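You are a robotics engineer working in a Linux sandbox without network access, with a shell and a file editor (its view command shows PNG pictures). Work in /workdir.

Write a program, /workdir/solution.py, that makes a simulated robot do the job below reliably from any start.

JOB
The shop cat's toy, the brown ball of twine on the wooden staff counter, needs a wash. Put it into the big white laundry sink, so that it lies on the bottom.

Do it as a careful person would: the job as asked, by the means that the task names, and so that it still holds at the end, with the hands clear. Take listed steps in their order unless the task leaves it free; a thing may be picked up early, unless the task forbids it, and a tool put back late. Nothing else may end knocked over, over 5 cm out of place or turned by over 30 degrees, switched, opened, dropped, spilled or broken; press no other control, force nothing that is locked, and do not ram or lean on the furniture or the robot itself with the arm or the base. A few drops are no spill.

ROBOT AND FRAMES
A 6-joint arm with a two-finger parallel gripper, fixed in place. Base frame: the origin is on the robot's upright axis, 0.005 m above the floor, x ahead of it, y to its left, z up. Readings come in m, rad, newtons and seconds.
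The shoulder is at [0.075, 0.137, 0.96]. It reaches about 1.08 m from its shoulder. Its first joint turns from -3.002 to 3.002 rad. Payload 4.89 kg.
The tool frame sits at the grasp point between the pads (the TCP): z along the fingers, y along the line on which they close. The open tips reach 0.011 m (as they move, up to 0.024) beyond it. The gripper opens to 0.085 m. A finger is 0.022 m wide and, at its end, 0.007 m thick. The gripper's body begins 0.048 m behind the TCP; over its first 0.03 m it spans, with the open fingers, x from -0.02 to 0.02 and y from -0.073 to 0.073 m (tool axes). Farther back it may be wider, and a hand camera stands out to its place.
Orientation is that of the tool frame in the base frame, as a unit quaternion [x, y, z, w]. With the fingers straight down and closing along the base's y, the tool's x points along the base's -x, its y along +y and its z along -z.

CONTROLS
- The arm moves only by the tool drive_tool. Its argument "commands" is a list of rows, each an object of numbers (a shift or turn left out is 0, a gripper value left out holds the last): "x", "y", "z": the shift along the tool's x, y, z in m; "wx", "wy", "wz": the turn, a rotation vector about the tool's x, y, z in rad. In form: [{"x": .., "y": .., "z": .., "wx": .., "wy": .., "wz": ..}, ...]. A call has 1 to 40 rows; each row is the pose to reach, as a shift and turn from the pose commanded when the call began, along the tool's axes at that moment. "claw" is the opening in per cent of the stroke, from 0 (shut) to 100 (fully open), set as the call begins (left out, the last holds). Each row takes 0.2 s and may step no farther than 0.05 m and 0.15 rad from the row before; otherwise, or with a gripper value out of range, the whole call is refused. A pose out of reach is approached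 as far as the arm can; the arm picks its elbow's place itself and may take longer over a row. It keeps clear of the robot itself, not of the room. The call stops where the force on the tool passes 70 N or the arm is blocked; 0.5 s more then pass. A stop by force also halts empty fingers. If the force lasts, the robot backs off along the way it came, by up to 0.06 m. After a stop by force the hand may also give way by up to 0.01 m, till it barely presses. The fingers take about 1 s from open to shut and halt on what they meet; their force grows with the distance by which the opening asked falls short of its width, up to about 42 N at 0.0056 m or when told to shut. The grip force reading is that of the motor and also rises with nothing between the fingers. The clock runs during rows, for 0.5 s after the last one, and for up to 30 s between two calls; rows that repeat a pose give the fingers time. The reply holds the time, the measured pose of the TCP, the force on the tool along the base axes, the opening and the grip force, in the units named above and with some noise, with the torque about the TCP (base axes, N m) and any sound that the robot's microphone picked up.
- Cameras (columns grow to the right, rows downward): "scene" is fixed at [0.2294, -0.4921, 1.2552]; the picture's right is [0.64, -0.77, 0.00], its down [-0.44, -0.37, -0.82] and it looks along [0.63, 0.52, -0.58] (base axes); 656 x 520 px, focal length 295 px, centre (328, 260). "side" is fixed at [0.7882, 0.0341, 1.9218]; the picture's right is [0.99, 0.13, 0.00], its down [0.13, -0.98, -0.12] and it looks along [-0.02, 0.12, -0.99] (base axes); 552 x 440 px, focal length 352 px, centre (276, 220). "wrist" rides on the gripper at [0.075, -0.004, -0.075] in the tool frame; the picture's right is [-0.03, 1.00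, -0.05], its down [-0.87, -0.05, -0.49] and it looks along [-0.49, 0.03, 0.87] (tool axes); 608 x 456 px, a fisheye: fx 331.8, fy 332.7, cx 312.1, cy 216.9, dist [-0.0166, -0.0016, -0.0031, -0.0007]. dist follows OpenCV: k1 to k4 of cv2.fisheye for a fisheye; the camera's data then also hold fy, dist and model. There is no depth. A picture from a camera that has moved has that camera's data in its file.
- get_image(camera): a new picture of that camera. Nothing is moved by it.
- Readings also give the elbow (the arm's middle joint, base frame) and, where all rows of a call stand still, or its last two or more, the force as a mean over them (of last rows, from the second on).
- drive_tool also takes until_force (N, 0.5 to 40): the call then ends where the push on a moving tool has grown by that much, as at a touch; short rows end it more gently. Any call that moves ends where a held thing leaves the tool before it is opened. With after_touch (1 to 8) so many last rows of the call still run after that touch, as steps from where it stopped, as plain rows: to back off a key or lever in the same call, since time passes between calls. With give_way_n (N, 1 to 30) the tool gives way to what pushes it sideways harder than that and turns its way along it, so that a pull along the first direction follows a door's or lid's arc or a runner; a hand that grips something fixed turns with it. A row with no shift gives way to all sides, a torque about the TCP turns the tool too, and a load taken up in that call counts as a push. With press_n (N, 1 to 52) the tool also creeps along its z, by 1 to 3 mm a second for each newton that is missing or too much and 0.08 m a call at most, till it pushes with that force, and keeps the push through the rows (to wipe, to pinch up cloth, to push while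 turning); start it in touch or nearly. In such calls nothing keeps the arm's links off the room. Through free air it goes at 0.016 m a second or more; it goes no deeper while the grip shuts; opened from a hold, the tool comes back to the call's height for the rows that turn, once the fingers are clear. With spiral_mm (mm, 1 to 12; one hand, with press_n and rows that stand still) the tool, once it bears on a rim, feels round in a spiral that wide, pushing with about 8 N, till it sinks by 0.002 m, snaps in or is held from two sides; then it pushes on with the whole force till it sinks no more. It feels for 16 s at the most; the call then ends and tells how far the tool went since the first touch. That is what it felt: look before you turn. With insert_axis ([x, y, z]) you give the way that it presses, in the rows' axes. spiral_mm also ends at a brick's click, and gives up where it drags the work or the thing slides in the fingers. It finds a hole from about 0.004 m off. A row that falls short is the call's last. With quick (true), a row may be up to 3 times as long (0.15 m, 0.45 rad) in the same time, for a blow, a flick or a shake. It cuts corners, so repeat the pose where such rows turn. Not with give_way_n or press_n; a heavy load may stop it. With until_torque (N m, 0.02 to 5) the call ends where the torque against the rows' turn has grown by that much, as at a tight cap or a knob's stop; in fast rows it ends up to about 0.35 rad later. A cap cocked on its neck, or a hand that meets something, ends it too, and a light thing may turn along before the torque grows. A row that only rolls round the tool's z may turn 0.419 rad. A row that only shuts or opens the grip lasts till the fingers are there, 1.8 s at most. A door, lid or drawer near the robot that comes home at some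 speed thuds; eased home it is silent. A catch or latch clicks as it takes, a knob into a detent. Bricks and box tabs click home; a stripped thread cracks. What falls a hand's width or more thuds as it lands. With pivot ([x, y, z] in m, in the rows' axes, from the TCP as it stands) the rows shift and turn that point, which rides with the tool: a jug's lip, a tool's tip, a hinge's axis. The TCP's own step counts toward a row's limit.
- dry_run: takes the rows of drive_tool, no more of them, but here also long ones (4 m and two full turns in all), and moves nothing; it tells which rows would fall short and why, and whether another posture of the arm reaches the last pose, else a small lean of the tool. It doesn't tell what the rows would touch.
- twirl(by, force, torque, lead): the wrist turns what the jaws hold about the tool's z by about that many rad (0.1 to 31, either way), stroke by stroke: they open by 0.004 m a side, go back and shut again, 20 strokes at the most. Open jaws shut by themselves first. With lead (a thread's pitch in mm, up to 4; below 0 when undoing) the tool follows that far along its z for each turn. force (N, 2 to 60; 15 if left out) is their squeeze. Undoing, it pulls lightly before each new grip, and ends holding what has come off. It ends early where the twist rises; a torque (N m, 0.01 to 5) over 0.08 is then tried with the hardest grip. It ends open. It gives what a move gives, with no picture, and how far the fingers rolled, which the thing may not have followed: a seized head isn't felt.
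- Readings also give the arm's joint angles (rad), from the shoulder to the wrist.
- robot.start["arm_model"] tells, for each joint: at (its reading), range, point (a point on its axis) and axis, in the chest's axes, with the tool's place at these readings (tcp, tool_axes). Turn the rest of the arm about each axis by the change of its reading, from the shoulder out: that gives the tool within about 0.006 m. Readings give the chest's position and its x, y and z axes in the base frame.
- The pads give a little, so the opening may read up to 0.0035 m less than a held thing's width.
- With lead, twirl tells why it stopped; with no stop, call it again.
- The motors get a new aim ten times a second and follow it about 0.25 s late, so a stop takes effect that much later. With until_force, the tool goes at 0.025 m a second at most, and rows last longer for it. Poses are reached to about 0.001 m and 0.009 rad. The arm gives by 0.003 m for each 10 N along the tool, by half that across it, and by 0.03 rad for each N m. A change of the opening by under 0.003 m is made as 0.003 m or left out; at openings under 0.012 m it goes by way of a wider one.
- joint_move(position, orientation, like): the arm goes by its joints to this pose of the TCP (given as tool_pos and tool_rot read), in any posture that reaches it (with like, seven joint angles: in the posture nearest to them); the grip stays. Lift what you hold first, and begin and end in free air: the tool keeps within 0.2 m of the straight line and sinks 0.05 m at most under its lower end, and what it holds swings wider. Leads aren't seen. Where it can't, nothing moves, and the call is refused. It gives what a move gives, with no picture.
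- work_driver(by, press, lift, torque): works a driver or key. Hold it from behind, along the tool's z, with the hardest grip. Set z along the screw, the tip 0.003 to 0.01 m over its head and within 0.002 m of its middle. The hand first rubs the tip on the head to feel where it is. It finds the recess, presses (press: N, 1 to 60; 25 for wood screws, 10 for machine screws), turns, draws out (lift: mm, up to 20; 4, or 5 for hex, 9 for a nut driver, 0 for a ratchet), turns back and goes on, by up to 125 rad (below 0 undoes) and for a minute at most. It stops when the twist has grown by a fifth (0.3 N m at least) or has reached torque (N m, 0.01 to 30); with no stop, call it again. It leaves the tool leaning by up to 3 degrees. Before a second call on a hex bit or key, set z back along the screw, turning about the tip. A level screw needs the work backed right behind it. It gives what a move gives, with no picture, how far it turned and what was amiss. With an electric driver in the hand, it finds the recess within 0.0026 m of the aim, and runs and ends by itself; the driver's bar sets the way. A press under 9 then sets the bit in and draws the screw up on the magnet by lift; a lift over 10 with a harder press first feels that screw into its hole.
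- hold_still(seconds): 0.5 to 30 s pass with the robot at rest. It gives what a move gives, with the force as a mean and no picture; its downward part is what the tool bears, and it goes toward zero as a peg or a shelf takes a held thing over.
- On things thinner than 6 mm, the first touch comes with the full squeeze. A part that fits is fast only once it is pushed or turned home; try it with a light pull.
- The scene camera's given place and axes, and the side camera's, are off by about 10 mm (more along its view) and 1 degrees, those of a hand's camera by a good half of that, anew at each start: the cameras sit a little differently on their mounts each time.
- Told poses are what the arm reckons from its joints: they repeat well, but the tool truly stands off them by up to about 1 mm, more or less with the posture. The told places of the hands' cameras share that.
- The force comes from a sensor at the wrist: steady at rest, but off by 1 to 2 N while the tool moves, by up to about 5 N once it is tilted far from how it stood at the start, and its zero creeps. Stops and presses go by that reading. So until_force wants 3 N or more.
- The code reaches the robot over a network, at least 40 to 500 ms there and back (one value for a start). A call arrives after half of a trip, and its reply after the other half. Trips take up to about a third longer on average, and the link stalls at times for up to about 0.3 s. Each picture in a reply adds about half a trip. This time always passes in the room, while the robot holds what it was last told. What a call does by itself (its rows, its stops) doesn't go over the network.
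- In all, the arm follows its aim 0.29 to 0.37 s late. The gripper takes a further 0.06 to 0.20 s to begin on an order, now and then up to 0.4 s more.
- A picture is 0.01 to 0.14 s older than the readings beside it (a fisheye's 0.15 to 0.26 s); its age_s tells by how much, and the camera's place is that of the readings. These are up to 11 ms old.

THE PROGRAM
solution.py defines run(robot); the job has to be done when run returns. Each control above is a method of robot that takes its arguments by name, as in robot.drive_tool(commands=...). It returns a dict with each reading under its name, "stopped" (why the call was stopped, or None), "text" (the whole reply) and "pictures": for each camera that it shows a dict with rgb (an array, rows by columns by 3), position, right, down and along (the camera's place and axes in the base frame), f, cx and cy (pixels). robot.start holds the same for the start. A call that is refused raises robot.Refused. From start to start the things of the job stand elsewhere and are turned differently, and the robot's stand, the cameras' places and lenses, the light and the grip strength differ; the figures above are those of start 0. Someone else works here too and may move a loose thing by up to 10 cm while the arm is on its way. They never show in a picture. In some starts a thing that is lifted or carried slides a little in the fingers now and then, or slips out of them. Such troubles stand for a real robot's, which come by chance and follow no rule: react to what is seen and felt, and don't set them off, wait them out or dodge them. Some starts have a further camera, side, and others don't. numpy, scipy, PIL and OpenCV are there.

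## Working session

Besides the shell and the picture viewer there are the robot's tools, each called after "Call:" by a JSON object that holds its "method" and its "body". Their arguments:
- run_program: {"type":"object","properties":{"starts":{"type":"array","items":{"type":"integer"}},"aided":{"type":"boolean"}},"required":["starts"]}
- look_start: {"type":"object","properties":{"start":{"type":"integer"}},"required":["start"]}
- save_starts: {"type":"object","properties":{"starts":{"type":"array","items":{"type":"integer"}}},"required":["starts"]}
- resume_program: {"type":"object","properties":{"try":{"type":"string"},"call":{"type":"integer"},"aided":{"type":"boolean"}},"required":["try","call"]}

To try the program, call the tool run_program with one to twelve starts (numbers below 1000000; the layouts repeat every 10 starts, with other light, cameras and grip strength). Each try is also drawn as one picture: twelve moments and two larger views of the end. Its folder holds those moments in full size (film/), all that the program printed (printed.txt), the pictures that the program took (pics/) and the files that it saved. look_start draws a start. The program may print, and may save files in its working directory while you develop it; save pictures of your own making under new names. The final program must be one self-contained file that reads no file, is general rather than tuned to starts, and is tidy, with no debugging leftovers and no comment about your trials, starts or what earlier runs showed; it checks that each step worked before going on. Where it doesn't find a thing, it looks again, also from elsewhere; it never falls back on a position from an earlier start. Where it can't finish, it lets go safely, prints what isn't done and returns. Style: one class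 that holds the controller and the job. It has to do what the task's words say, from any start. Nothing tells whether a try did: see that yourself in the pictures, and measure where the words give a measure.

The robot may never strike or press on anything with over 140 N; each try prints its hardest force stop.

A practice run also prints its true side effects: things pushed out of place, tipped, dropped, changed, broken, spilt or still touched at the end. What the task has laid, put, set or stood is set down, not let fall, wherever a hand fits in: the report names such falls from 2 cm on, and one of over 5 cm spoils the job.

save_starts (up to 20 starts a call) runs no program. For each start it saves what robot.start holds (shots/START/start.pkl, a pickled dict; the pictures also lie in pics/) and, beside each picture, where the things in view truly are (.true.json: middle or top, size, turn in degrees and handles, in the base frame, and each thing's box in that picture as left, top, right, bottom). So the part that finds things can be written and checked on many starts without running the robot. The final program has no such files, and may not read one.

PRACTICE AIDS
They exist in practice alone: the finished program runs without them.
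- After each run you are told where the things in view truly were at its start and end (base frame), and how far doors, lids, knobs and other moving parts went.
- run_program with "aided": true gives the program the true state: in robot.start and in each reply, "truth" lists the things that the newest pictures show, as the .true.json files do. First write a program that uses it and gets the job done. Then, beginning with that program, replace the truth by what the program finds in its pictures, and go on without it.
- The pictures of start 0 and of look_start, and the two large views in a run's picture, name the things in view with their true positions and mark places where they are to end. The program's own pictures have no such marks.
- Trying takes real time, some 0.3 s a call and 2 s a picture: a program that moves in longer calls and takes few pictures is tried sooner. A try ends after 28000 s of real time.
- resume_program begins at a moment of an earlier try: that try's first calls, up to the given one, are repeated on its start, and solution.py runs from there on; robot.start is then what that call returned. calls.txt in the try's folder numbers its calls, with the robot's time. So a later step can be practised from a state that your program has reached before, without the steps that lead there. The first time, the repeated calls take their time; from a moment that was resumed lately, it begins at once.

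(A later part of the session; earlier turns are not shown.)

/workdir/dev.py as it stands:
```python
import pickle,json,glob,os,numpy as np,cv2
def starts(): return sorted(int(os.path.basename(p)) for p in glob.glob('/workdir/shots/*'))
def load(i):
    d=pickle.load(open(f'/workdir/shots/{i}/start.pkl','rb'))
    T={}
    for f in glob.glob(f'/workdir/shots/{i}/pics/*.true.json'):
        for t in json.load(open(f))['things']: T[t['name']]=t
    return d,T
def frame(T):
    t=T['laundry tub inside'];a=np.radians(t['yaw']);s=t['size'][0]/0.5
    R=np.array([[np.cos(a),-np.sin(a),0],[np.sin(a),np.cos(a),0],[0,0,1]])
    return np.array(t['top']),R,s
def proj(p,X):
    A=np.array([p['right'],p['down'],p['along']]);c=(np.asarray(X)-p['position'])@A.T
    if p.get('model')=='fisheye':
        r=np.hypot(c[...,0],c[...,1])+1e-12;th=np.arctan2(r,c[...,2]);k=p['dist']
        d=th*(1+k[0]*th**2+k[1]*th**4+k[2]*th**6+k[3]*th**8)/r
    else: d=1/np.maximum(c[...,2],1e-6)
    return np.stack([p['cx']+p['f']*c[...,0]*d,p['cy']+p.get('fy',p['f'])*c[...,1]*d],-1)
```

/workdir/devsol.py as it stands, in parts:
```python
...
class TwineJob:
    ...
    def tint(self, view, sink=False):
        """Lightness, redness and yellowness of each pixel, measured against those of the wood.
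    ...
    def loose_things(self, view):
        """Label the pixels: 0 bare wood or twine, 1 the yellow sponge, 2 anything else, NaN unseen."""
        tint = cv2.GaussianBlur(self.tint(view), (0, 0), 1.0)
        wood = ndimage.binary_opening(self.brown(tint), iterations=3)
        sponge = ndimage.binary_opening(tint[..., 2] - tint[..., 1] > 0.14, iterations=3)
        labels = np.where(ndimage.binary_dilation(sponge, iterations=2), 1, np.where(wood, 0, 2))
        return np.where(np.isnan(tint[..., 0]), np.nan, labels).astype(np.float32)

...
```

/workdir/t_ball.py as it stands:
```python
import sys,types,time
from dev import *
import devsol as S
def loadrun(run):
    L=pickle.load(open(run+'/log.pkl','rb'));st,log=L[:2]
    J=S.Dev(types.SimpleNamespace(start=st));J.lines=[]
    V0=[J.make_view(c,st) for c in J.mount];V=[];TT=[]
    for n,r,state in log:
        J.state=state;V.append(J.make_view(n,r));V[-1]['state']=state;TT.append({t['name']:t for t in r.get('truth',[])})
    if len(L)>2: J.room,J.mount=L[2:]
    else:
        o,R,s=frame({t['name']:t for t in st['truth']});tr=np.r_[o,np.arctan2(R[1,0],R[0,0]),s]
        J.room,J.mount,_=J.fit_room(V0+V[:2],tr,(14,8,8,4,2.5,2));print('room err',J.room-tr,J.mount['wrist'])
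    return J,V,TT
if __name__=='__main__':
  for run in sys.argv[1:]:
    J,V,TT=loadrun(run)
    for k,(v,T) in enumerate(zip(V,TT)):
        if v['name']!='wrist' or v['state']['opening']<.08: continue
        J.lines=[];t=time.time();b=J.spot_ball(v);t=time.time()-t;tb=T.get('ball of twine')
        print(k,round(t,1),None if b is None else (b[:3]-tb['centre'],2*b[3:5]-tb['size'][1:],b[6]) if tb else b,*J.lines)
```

Call:
{"method": "run_program", "body": {"starts": [10,11,12,13,14,15,16,17,18,19,3,8], "aided": true}}

```text
start 10: the program ran to its end; ended at 196 s after 88 calls; force stops 0; side effects: none; picture: runs/005_start10/film.png
truly, at the start (base frame, m): ball of twine middle [0.829, 0.52, 0.891], turned -55.0 degrees; laundry tub inside top [0.768, -0.121, 0.515], turned -94.0 degrees; tap spout middle [0.98, -0.134, 1.063], turned to 0.0 degrees (shut 0.0, open 60.0)
truly, at the end (base frame, m): ball of twine middle [0.716, -0.024, 0.541], turned 157.0 degrees; laundry tub inside top [0.768, -0.121, 0.515], turned -94.0 degrees; sponge middle [0.686, 0.453, 0.879]; plug middle [1.06, 0.075, 0.82], turned -82.0 degrees; tap spout middle [0.98, -0.134, 1.063], turned to 0.0 degrees (shut 0.0, open 60.0); hot tap middle [1.057, -0.079, 0.875], turned to 0.0 degrees (shut 0.0, open 85.0); mug middle [0.988, 0.487, 0.909], turned -37.0 degrees
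truly, parts that move: tap spout turns from 0 (shut) to 60 (open) degrees: 0 at the start, 0 to 0 on the way, 0 at the end; kettle switch turns from 0 (shut) to 14 (open) degrees: 0 at the start, 0 to 0 on the way, 0 at the end; kettle lid turns from 0 (shut) to 82 (open) degrees: -0 at the start, -0 to -0 on the way, -0 at the end; hot tap turns from 0 (shut) to 85 (open) degrees: 0 at the start, 0 to 0 on the way, 0 at the end; cold tap turns from 0 (shut) to 85 (open) degrees: -0 at the start, -0 to -0 on the way, -0 at the end
Taking it up again: something beside the ball has moved.
Taking it up again: something beside the ball has moved.
Taking it up again: something beside the ball has moved.
Taking it up again: something beside the ball has moved.
Taking it up again: something beside the ball has moved.
Done: the ball of twine lies on the bottom of the sink.

start 11: the program ran to its end; ended at 78 s after 33 calls; force stops 0; side effects: none; picture: runs/005_start11/film.png
truly, at the start (base frame, m): ball of twine middle [0.528, 0.929, 1.011], turned -1.0 degrees; laundry tub inside top [0.614, 0.409, 0.586], turned -93.0 degrees
truly, at the end (base frame, m): ball of twine middle [0.65, 0.51, 0.616], turned -48.0 degrees; laundry tub inside top [0.614, 0.409, 0.586], turned -93.0 degrees; tap spout middle [0.853, 0.395, 1.205], turned to 0.0 degrees (shut 0.0, open 60.0); hot tap middle [0.939, 0.458, 0.992], turned to 0.0 degrees (shut 0.0, open 85.0); cold tap middle [0.932, 0.322, 0.992], turned to 0.0 degrees (shut 0.0, open 85.0)
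truly, parts that move: tap spout turns from 0 (shut) to 60 (open) degrees: 0 at the start, 0 to 0 on the way, 0 at the end; hot tap turns from 0 (shut) to 85 (open) degrees: 0 at the start, 0 to 0 on the way, 0 at the end; cold tap turns from 0 (shut) to 85 (open) degrees: 0 at the start, 0 to 0 on the way, 0 at the end
Done: the ball of twine lies on the bottom of the sink.

start 12: the program ran to its end; ended at 88 s after 33 calls; force stops 0; side effects: none; picture: runs/005_start12/film.png
truly, at the start (base frame, m): ball of twine middle [0.747, 0.39, 0.895], turned 65.0 degrees; laundry tub inside top [0.717, -0.069, 0.521], turned -93.0 degrees; tap spout middle [0.928, -0.079, 1.068], turned to 0.0 degrees (shut 0.0, open 60.0)
truly, at the end (base frame, m): ball of twine middle [0.634, 0.03, 0.546], turned -152.0 degrees; laundry tub inside top [0.717, -0.069, 0.521], turned -93.0 degrees; tap spout middle [0.928, -0.079, 1.068], turned to 0.0 degrees (shut 0.0, open 60.0)
truly, parts that move: tap spout turns from 0 (shut) to 60 (open) degrees: 0 at the start, 0 to 0 on the way, 0 at the end; kettle switch turns from 0 (shut) to 14 (open) degrees: 0 at the start, 0 to 0 on the way, 0 at the end; hot tap turns from 0 (shut) to 85 (open) degrees: 0 at the start, 0 to 0 on the way, 0 at the end; cold tap turns from 0 (shut) to 85 (open) degrees: -0 at the start, -0 to -0 on the way, -0 at the end
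Done: the ball of twine lies on the bottom of the sink.

start 13: the program ran to its end; ended at 94 s after 34 calls; force stops 0; side effects: none; picture: runs/005_start13/film.png
truly, at the start (base frame, m): ball of twine middle [0.975, -0.481, 0.972], turned -161.0 degrees; laundry tub inside top [0.435, -0.635, 0.565], turned -138.0 degrees
truly, at the end (base frame, m): ball of twine middle [0.426, -0.472, 0.591], turned 20.0 degrees; laundry tub inside top [0.435, -0.635, 0.565], turned -138.0 degrees; tap spout middle [0.59, -0.806, 1.162], turned to 0.0 degrees (shut 0.0, open 60.0); hot tap middle [0.693, -0.822, 0.957], turned to 0.0 degrees (shut 0.0, open 85.0); cold tap middle [0.595, -0.91, 0.957], turned to 0.0 degrees (shut 0.0, open 85.0)
truly, parts that move: tap spout turns from 0 (shut) to 60 (open) degrees: 0 at the start, 0 to 0 on the way, 0 at the end; hot tap turns from 0 (shut) to 85 (open) degrees: 0 at the start, 0 to 0 on the way, 0 at the end; kettle switch turns from 0 (shut) to 14 (open) degrees: 0 at the start, 0 to 0 on the way, 0 at the end; kettle lid turns from 0 (shut) to 82 (open) degrees: -0 at the start, -0 to -0 on the way, -0 at the end; cold tap turns from 0 (shut) to 85 (open) degrees: 0 at the start, 0 to 0 on the way, 0 at the end
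Done: the ball of twine lies on the bottom of the sink.

start 14: the program ran to its end; ended at 84 s after 33 calls; force stops 0; side effects: none; picture: runs/005_start14/film.png
truly, at the start (base frame, m): ball of twine middle [0.727, 0.042, 0.88], turned -47.0 degrees; laundry tub inside top [0.478, -0.506, 0.509], turned -134.0 degrees; sponge middle [0.783, -0.024, 0.868]
truly, at the end (base frame, m): ball of twine middle [0.576, -0.404, 0.535], turned 23.0 degrees; laundry tub inside top [0.478, -0.506, 0.509], turned -134.0 degrees; tap spout middle [0.628, -0.651, 1.049], turned to 0.0 degrees (shut 0.0, open 60.0); hot tap middle [0.721, -0.659, 0.864], turned to 0.0 degrees (shut 0.0, open 85.0); plug middle [0.816, -0.544, 0.81], turned -108.0 degrees; cold tap middle [0.639, -0.744, 0.864], turned to 0.0 degrees (shut 0.0, open 85.0); sponge middle [0.783, -0.024, 0.868]
truly, parts that move: tap spout turns from 0 (shut) to 60 (open) degrees: 0 at the start, 0 to 0 on the way, 0 at the end; kettle switch turns from 0 (shut) to 14 (open) degrees: 0 at the start, 0 to 0 on the way, 0 at the end; hot tap turns from 0 (shut) to 85 (open) degrees: 0 at the start, 0 to 0 on the way, 0 at the end; cold tap turns from 0 (shut) to 85 (open) degrees: 0 at the start, 0 to 0 on the way, 0 at the end
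Done: the ball of twine lies on the bottom of the sink.

start 15: the program ran to its end; ended at 97 s after 33 calls; force stops 0; side effects: none; picture: runs/005_start15/film.png
truly, at the start (base frame, m): ball of twine middle [0.986, -0.054, 0.878], turned -39.0 degrees; laundry tub inside top [0.568, -0.477, 0.509], turned -131.0 degrees; sponge middle [0.846, 0.017, 0.866]
truly, at the end (base frame, m): ball of twine middle [0.566, -0.351, 0.535], turned 84.0 degrees; laundry tub inside top [0.568, -0.477, 0.509], turned -131.0 degrees; tap spout middle [0.724, -0.614, 1.047], turned to 0.0 degrees (shut 0.0, open 60.0); cold tap middle [0.74, -0.706, 0.862], turned to -0.0 degrees (shut 0.0, open 85.0); hot tap middle [0.817, -0.617, 0.862], turned to 0.0 degrees (shut 0.0, open 85.0)
truly, parts that move: tap spout turns from 0 (shut) to 60 (open) degrees: 0 at the start, 0 to 0 on the way, 0 at the end; kettle switch turns from 0 (shut) to 14 (open) degrees: 0 at the start, 0 to 0 on the way, 0 at the end; kettle lid turns from 0 (shut) to 82 (open) degrees: -0 at the start, -0 to -0 on the way, -0 at the end; hot tap turns from 0 (shut) to 85 (open) degrees: 0 at the start, 0 to 0 on the way, 0 at the end; cold tap turns from 0 (shut) to 85 (open) degrees: -0 at the start, -0 to -0 on the way, -0 at the end
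Done: the ball of twine lies on the bottom of the sink.

start 16: the program ran to its end; ended at 79 s after 33 calls; force stops 0; side effects: none; picture: runs/005_start16/film.png
truly, at the start (base frame, m): ball of twine middle [0.926, -0.165, 1.01], turned 179.0 degrees; laundry tub inside top [0.499, -0.625, 0.587], turned -133.0 degrees
truly, at the end (base frame, m): ball of twine middle [0.563, -0.464, 0.616], turned -42.0 degrees; laundry tub inside top [0.499, -0.625, 0.587], turned -133.0 degrees; tap spout middle [0.673, -0.788, 1.205], turned to 0.0 degrees (shut 0.0, open 60.0)
truly, parts that move: tap spout turns from 0 (shut) to 60 (open) degrees: 0 at the start, 0 to 0 on the way, 0 at the end; kettle switch turns from 0 (shut) to 14 (open) degrees: 0 at the start, 0 to 0 on the way, 0 at the end; kettle lid turns from 0 (shut) to 82 (open) degrees: -0 at the start, -0 to -0 on the way, -0 at the end; hot tap turns from 0 (shut) to 85 (open) degrees: 0 at the start, 0 to 0 on the way, 0 at the end; cold tap turns from 0 (shut) to 85 (open) degrees: -0 at the start, -0 to -0 on the way, -0 at the end
Done: the ball of twine lies on the bottom of the sink.

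start 17: the program ran to its end; ended at 228 s after 109 calls; force stops 0; side effects: none; picture: runs/005_start17/film.png
truly, at the start (base frame, m): ball of twine middle [0.955, -0.19, 0.915], turned 57.0 degrees; laundry tub inside top [0.479, -0.589, 0.531], turned -140.0 degrees; sponge middle [0.846, -0.121, 0.905]
truly, at the end (base frame, m): ball of twine middle [0.439, -0.461, 0.556], turned -175.0 degrees; laundry tub inside top [0.479, -0.589, 0.531], turned -140.0 degrees; tap spout middle [0.619, -0.755, 1.094], turned to 0.0 degrees (shut 0.0, open 60.0)
truly, parts that move: tap spout turns from 0 (shut) to 60 (open) degrees: 0 at the start, 0 to 0 on the way, 0 at the end; kettle switch turns from 0 (shut) to 14 (open) degrees: 0 at the start, 0 to 0 on the way, 0 at the end; kettle lid turns from 0 (shut) to 82 (open) degrees: -0 at the start, -0 to -0 on the way, -0 at the end; hot tap turns from 0 (shut) to 85 (open) degrees: 0 at the start, 0 to 0 on the way, 0 at the end; cold tap turns from 0 (shut) to 85 (open) degrees: -0 at the start, -0 to -0 on the way, -0 at the end
Taking it up again: the ball is no longer where it was.
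Taking it up again: something beside the ball has moved.
Taking it up again: something beside the ball has moved.
Taking it up again: something beside the ball has moved.
Taking it up again: something beside the ball has moved.
Taking it up again: the hand met something on its way down.
Done: the ball of twine lies on the bottom of the sink.

start 18: the program ran to its end; ended at 77 s after 33 calls; force stops 0; side effects: none; picture: runs/005_start18/film.png
truly, at the start (base frame, m): ball of twine middle [0.962, -0.163, 1.01], turned 43.0 degrees; laundry tub inside top [0.441, -0.65, 0.584], turned -139.0 degrees
truly, at the end (base frame, m): ball of twine middle [0.52, -0.494, 0.614], turned -169.0 degrees; laundry tub inside top [0.441, -0.65, 0.584], turned -139.0 degrees; tap spout middle [0.599, -0.831, 1.205], turned to 0.0 degrees (shut 0.0, open 60.0)
truly, parts that move: tap spout turns from 0 (shut) to 60 (open) degrees: 0 at the start, 0 to 0 on the way, 0 at the end; kettle switch turns from 0 (shut) to 14 (open) degrees: 0 at the start, 0 to 0 on the way, 0 at the end; hot tap turns from 0 (shut) to 85 (open) degrees: 0 at the start, 0 to 0 on the way, 0 at the end
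Done: the ball of twine lies on the bottom of the sink.

start 19: the program ran to its end; ended at 91 s after 33 calls; force stops 0; side effects: none; picture: runs/005_start19/film.png
truly, at the start (base frame, m): ball of twine middle [0.731, -0.044, 0.916], turned 66.0 degrees; laundry tub inside top [0.51, -0.498, 0.531], turned -133.0 degrees; sponge middle [0.815, 0.013, 0.905]
truly, at the end (base frame, m): ball of twine middle [0.607, -0.386, 0.557], turned -126.0 degrees; laundry tub inside top [0.51, -0.498, 0.531], turned -133.0 degrees; tap spout middle [0.67, -0.645, 1.094], turned to 0.0 degrees (shut 0.0, open 60.0)
truly, parts that move: tap spout turns from 0 (shut) to 60 (open) degrees: 0 at the start, 0 to 0 on the way, 0 at the end; hot tap turns from 0 (shut) to 85 (open) degrees: 0 at the start, 0 to 0 on the way, 0 at the end; cold tap turns from 0 (shut) to 85 (open) degrees: -0 at the start, -0 to -0 on the way, -0 at the end
Done: the ball of twine lies on the bottom of the sink.

start 3: the program ran to its end; ended at 98 s after 34 calls; force stops 0; side effects: none; picture: runs/005_start3/film.png
truly, at the start (base frame, m): ball of twine middle [0.976, -0.481, 0.972], turned -161.0 degrees; laundry tub inside top [0.436, -0.635, 0.565], turned -138.0 degrees
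truly, at the end (base frame, m): ball of twine middle [0.426, -0.471, 0.591], turned 19.0 degrees; laundry tub inside top [0.436, -0.635, 0.565], turned -138.0 degrees; tap spout middle [0.591, -0.806, 1.162], turned to 0.0 degrees (shut 0.0, open 60.0); hot tap middle [0.693, -0.821, 0.957], turned to 0.0 degrees (shut 0.0, open 85.0); cold tap middle [0.596, -0.91, 0.957], turned to 0.0 degrees (shut 0.0, open 85.0)
truly, parts that move: tap spout turns from 0 (shut) to 60 (open) degrees: 0 at the start, 0 to 0 on the way, 0 at the end; hot tap turns from 0 (shut) to 85 (open) degrees: 0 at the start, 0 to 0 on the way, 0 at the end; cold tap turns from 0 (shut) to 85 (open) degrees: 0 at the start, 0 to 0 on the way, 0 at the end
Done: the ball of twine lies on the bottom of the sink.

start 8: the program ran to its end; ended at 88 s after 33 calls; force stops 0; side effects: none; picture: runs/005_start8/film.png
truly, at the start (base frame, m): ball of twine middle [0.962, -0.163, 1.01], turned 43.0 degrees; laundry tub inside top [0.441, -0.65, 0.584], turned -139.0 degrees
truly, at the end (base frame, m): ball of twine middle [0.519, -0.486, 0.614], turned -164.0 degrees; laundry tub inside top [0.441, -0.65, 0.584], turned -139.0 degrees; tap spout middle [0.599, -0.831, 1.205], turned to 0.0 degrees (shut 0.0, open 60.0)
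truly, parts that move: kettle switch turns from 0 (shut) to 14 (open) degrees: 0 at the start, 0 to 0 on the way, 0 at the end; kettle lid turns from 0 (shut) to 82 (open) degrees: -0 at the start, -0 to -0 on the way, -0 at the end; tap spout turns from 0 (shut) to 60 (open) degrees: 0 at the start, 0 to 0 on the way, 0 at the end; hot tap turns from 0 (shut) to 85 (open) degrees: 0 at the start, 0 to 0 on the way, 0 at the end
Done: the ball of twine lies on the bottom of the sink.
```

```bash
cd /workdir; grep -E '^(grasp|check)|until_force.: 5' runs/005_start17/notes.txt | cut -c1-130 | tail -12; cat > t_lab.py <<'E'
from t_ball import *
out=[]
for a in sys.argv[1:]:
    run,k=a.split(':');J,V,TT=loadrun('runs/'+run);v=V[int(k)];t=np.nan_to_num(J.tint(v));l=J.loose_things(v)
    im=v['rgb'].copy();o=im.copy();o[l==1]=(0,255,0);o[l==2]=(255,0,255);o[np.isnan(l)]=(0,0,255)
    out.append(np.vstack([cv2.addWeighted(im,.75,o,.25,0)]+[cv2.applyColorMap(np.clip(128+x*128,0,255).astype(np.uint8),cv2.COLORMAP_TURBO)[...,::-1] for x in (t[...,1]/.16,t[...,2]/.3)]))
im=np.hstack(out);f=min(1,1700/im.shape[1]);cv2.imwrite('v/m.png',cv2.resize(im,None,fx=f,fy=f,interpolation=cv2.INTER_AREA)[...,::-1])
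E
python3 t_lab.py 005_start10:2 005_start10:4 005_start17:8 005_start17:9 004_start4:7
```

```text
grasp [190.  25.   0.] 0.0 tips body loose [0.0081 0.0476    inf] [-0.3787  1.1155  0.5842  2.0774  1.3469  2.6313]
check [-0.0005  0.0013  0.0006] 1.0 1.0 [0.0, 6.75, 0.0, 19.750000000000004]
grasp [ 10. -25.   0.] 0.0 tips body loose [0.0098 0.0355 0.0395] [-0.3785  1.1134  0.5838  2.075   1.347  -0.51  ]
check [ 0.0001 -0.0015 -0.0003] 1.0 1.0 [17.5, 0.0, 0.0, 0.0]
drive 10 {'until_force': 5} 151.3 [0.9874, -0.1819, 0.9692] [-0.3, -0.6, 0.2] 0.0853 0.1 
check [-0.     -0.0011 -0.0003] 0.9444 1.0 [17.5, 0.0, 0.0, 0.0, 0.0]
drive 7 {'until_force': 5} 155.7 [1.0004, -0.1795, 0.9447] [-0.6, -0.1, -0.1] 0.0853 0.1 stopped in row 5: the force on the tool c
grasp [190.  25.   0.] 0.0 tips body loose [0.008  0.0476    inf] [-0.3787  1.1155  0.5845  2.0777  1.3469  2.6313]
check [-0.0003  0.0009  0.0007] 1.0 1.0 [0.0, 3.2500000000000004, 0.0, 17.5]
drive 10 {'until_force': 5} 184.2 [0.9871, -0.1814, 0.9685] [-1.2, -0.7, 0.4] 0.0853 0.1 
check [-0.0008  0.0003  0.001 ] 1.0 1.0 [0.0, 3.2500000000000004, 0.0, 17.5, 0.0]
drive 6 {'until_force': 5} 189.3 [1.0122, -0.1758, 0.9159] [-0.9, -0.1, 1.4] 0.0853 0.1 
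```

View /workdir/v/m.png

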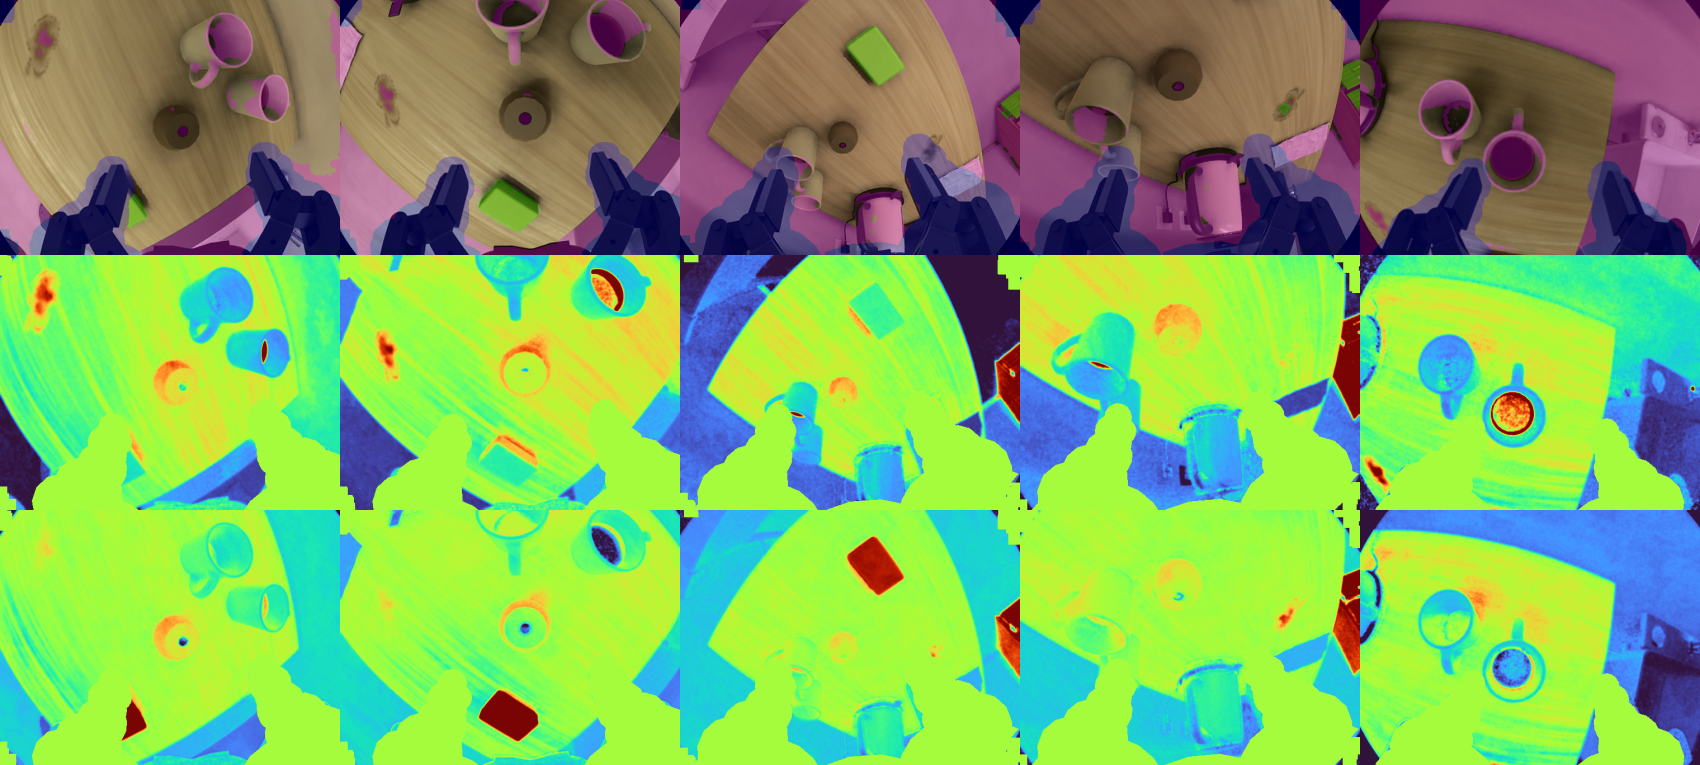

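```bash
cd /workdir && ls && cat build.sh && cat parts/00_head.py parts/10_funcs.py parts/20_class.py parts/30_cam.py
```

```text
build.sh
cache.pkl
crops.py
dev.py
devsol.py
devtail.py
ed.py
mont.py
parts
pics
rect.py
rect2.py
rect3.py
runs
shots
solution.py
start0
steer.py
summ.py
t_ball.py
t_col.py
t_lab.py
t_model.py
t_pix.py
t_place.py
t_room.py
v
cd /workdir
if [ "$1" = final ]; then cat parts/*.py | grep -v '# DEV$' > solution.py; else cat parts/*.py devtail.py > solution.py; fi
cat parts/*.py devtail.py > devsol.py
"""Put the ball of twine from the wooden counter onto the bottom of the laundry sink.

The outlines of sink and counter are fitted to the pictures, which gives their place, turn and
size and corrects the cameras' mounts. The ball is found by its colour and measured by its
outline. Every move is checked against the furniture and the things on the counter, and the
ball is set down by touch.
"""
import itertools

import cv2
import numpy as np
from scipy import ndimage
from scipy.optimize import least_squares
from scipy.spatial import cKDTree
from scipy.spatial.transform import Rotation

# The furniture's shape, in metres at its nominal size, in the "room frame": from the middle of
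# the sink's bottom, u runs along the wall away from the counter, v toward the wall, w up.
SINK_BOTTOM = 0.545  # above the base frame's origin
BASIN_U, BASIN_V = 0.252, 0.218
RIM_U, RIM_V, RIM_W, RIM_WIDTH = 0.273, 0.240, 0.310, 0.010
DRAIN, DRAIN_RING, DRAIN_FLANGE = np.array([0.0, 0.029, 0.006]), 0.0247, 0.045
COUNTER_END, COUNTER_FRONT, COUNTER_TOP, COUNTER_SLAB = -0.445, -0.263, 0.367, 0.033
WALL = 0.355
CLUTTER_HEIGHT, SPONGE_HEIGHT = 0.110, 0.035  # upper bounds for the loose things on the counter
FURNITURE = np.array([  # boxes: lowest and highest corner
    [[-0.28, -0.247, -0.05], [0.28, WALL, 0.0]],  # sink: bottom
    [[-3.0, COUNTER_FRONT, -1.0], [COUNTER_END, WALL, COUNTER_TOP]],  # counter
    [[-0.28, -0.247, 0.0], [0.28, -BASIN_V, 0.314]],  # sink: front
    [[-0.28, BASIN_V, 0.0], [0.28, WALL, 0.33]],  # sink: back and ledge
    [[-0.28, -0.247, 0.0], [-BASIN_U, WALL, 0.314]],  # sink: left
    [[BASIN_U, -0.247, 0.0], [0.28, WALL, 0.314]],  # sink: right
    [[-0.09, 0.22, 0.3], [0.09, WALL, 0.67]],  # tap
    [[-0.19, 0.09, 0.52], [0.19, WALL, 0.67]],  # the sweep of its spout
    [[-3.0, -0.01, 0.88], [-0.43, WALL, 2.0]],  # wall cabinet
    [[0.41, 0.08, 0.77], [3.0, WALL, 2.0]],  # shelf
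    [[0.41, -0.34, -1.0], [3.0, WALL, 0.33]],  # washing machines
    [[-3.0, 0.04, COUNTER_TOP], [-0.88, WALL, 0.64]],  # kettle
    [[-3.0, -0.15, COUNTER_TOP], [-1.15, WALL, 0.70]],  # microwave
    [[-3.0, WALL, -1.0], [3.0, 1.0, 2.0]],  # wall
])
CLUTTER = np.array([[[-3.0, COUNTER_FRONT, 0.0], [COUNTER_END, WALL, COUNTER_TOP + CLUTTER_HEIGHT]]])

# The ball is a barrel with a dark hole along its axis: its nominal radius and, as parts of the
# radius, its half height and the radii of its flat ends and of the hole.
BALL_RADIUS, BALL_HALF_HEIGHT, BALL_END, BALL_HOLE = 0.035, 0.78, 0.68, 0.2

# The arm: link lengths, and offsets along the shoulder's axis.
UPPER_ARM, FOREARM, WRIST_LINK, HAND = 0.425, 0.392, 0.100, 0.242
UPPER_ARM_OFFSET, FOREARM_OFFSET, WRIST_OFFSET = 0.138, 0.007, 0.134
JOINT_RANGE = np.array([[-2.2, -0.3, 0.3, -1.0, 0.5, -3.0], [2.2, 1.9, 2.3, 4.0, 2.6, 3.0]])

# The open gripper and its camera in the tool frame; spheres are x, y, z and radius.
STROKE = 0.0853
PAD_HALF_WIDTH, PAD_TIP = 0.011, 0.0105
FINGERTIPS = np.array([[x, side * y, z, radius] for side in (-1, 1) for x, y, z, radius in (
    (-0.006, 0.046, 0.008, 0.006), (0.006, 0.046, 0.008, 0.006), (-0.005, 0.048, -0.004, 0.007),
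    (0.005, 0.048, -0.004, 0.007), (0.0, 0.048, -0.018, 0.011), (0.0, 0.052, -0.034, 0.015))])
KNUCKLES = np.array([[0.0, side * y, z, radius] for side in (-1, 1) for y, z, radius in (
    (0.056, -0.050, 0.019), (0.036, -0.060, 0.019), (0.052, -0.072, 0.022), (0.040, -0.095, 0.026))])
PALM = np.array([[0.0, 0.0, -0.080, 0.032], [0.0, 0.0, -0.110, 0.042]])
CAMERA = np.array([[0.052, 0.0, -0.105, 0.020], [0.085, 0.0, -0.088, 0.034]])
GRIPPER = np.vstack([FINGERTIPS, KNUCKLES, PALM, CAMERA])

HOVER = 0.175  # height of the TCP over the counter at which a held ball clears the loose things
STANDOFF = 0.06  # distance from the ball's middle at which the last picture before a grasp is taken
ATTEMPTS = 10
UP = np.array([0.0, 0.0, 1.0])


def turn(rotvec):
    """Rotation matrix of a rotation vector."""
    return Rotation.from_rotvec(rotvec).as_matrix()


def unit(vectors):
    return vectors / (np.linalg.norm(vectors, axis=-1, keepdims=True) + 1e-12)


def sample(image, pixels):
    """Values of a float image at (column, row) places of any shape; NaN outside it."""
    flat = np.clip(np.nan_to_num(pixels, nan=-9.0), -9, 9000).reshape(-1, 2).astype(np.float32)
    count = len(flat)
    flat = np.pad(flat, ((0, 1024 - count % 1024), (0, 0))).reshape(-1, 1024, 2)
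    values = cv2.remap(image, flat, None, cv2.INTER_LINEAR, borderValue=(np.nan,) * 4)
    return values.reshape((-1,) + image.shape[2:])[:count].reshape(pixels.shape[:-1] + image.shape[2:])


def lattice(*axes):
    """All combinations of the axes' values, as an array of points."""
    return np.stack(np.meshgrid(*axes, indexing="ij"), axis=-1)


def dot(a, b):
    return np.sum(a * b, axis=-1)


def soften(errors):
    """Residuals whose squares grow only slowly for outliers."""
    return np.sign(errors) * np.sqrt(np.log1p(errors * errors))


class TwineJob:
    """Sees, plans and drives the arm.

    A pose is a pair: the TCP's position and the tool's axes. A ball is an array: its middle,
    radius, half height, and the bearing and the lean of its axis. A step that fails raises
    RuntimeError, and the job is taken up again with a fresh look.
    """

    def __init__(self, robot):
        self.robot = robot
        self.state = robot.start
        self.shoulder = np.add(robot.start["chest position"], robot.start["arm_model"]["point"][0])
        self.mount = {name: np.zeros(6) for name in robot.start["pictures"]}  # shift and turn
        self.room = None  # x, y, z, yaw and scale of the room frame
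        self.calibrated = False
        self.held = None  # the ball in the fingers, as it lay, and the pose it was taken at
        self.way_out = []  # TCP positions that lead from a tight place back to free air
        wrist = robot.start["pictures"]["wrist"]
        position, axes = self.pose()
        self.camera_place = (wrist["position"] - position) @ axes
        self.camera_axes = np.array([wrist["right"], wrist["down"], wrist["along"]]) @ axes

    # ------------------------------------------------------------------ cameras

    def make_view(self, name, reply):
        """A picture with its camera's data and the images derived from it."""
        view = dict(reply["pictures"][name], name=name)
        view["axes"] = np.array([view["right"], view["down"], view["along"]], float)
        view["tool"] = self.pose()
        rgb = cv2.GaussianBlur(np.asarray(view["rgb"], np.float32), (0, 0), 0.7) + 6.0
        view["light"] = np.log(rgb.mean(axis=2))
        view["warmth"] = (rgb[..., 0] - rgb[..., 2]) / (rgb[..., 0] + rgb[..., 2] + 20.0)
        if name == "wrist":
            red, green, blue = cv2.split(np.log(cv2.GaussianBlur(rgb, (0, 0), 0.9) + 8.0))
            view["colour"] = np.dstack([green, red - green, green - blue])
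            position, axes = view["tool"]
            hand = GRIPPER[:-len(CAMERA)]
            view["colour"][self.cover(view, position + hand[:, :3] @ axes.T, hand[:, 3] + 0.003)] = np.nan
            view["colour"][ndimage.minimum_filter(ndimage.maximum_filter(rgb.max(axis=2), 9), 25) < 7] = np.nan
        return view

    def take_view(self, name="wrist"):
        self.state = self.robot.hold_still(seconds=0.5)  # a picture lags behind the readings
        return self.make_view(name, self.robot.get_image(camera=name))

    def project(self, view, points, mount=None):
        """Pixels of base-frame points; NaN where the camera faces away from them."""
        mount = self.mount[view["name"]] if mount is None else mount
        local = ((points - view["position"]) @ view["axes"].T - mount[:3]) @ turn(mount[3:])
        radius = np.hypot(local[..., 0], local[..., 1]) + 1e-12
        angle = np.arctan2(radius, local[..., 2])
        gain = np.where(angle < 1.2, self.lens(view, angle) / radius, np.nan)
        return (local[..., :2] * gain[..., None] * [view["f"], view.get("fy", view["f"])]
                + [view["cx"] - 0.5, view["cy"] - 0.5])

    @staticmethod
    def lens(view, angle):
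        """Distance from the picture's centre, in focal lengths, of a ray at this angle."""
        if view.get("model") != "fisheye":
            return np.tan(angle)
        return angle * np.polyval([*view["dist"][::-1], 1.0], angle * angle)

    def eye(self, view):
        return view["position"] + self.mount[view["name"]][:3] @ view["axes"]

    def facing_rings(self, view, centres, count):
        """Unit vectors all round the line of sight to each centre."""
        sight = unit(centres - self.eye(view))[..., None, :]
        first = unit(np.cross(sight, view["down"]))
        angles = np.linspace(0, 2 * np.pi, count, endpoint=False)[:, None]
        return np.cos(angles) * first + np.sin(angles) * np.cross(sight, first)

    def cover(self, view, centres, radii):
        """Mask of the pixels that these spheres cover."""
        mask = np.zeros(view["light"].shape, np.uint8)
        rings = centres[:, None] + np.reshape(radii, (-1, 1, 1)) * self.facing_rings(view, centres, 16)
        for ring in self.project(view, rings):
            ring = ring[np.isfinite(ring[:, 0])]
            if len(ring) > 2:
                cv2.fillPoly(mask, [np.round(ring).astype(np.int32)], 1)
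        return mask > 0
```

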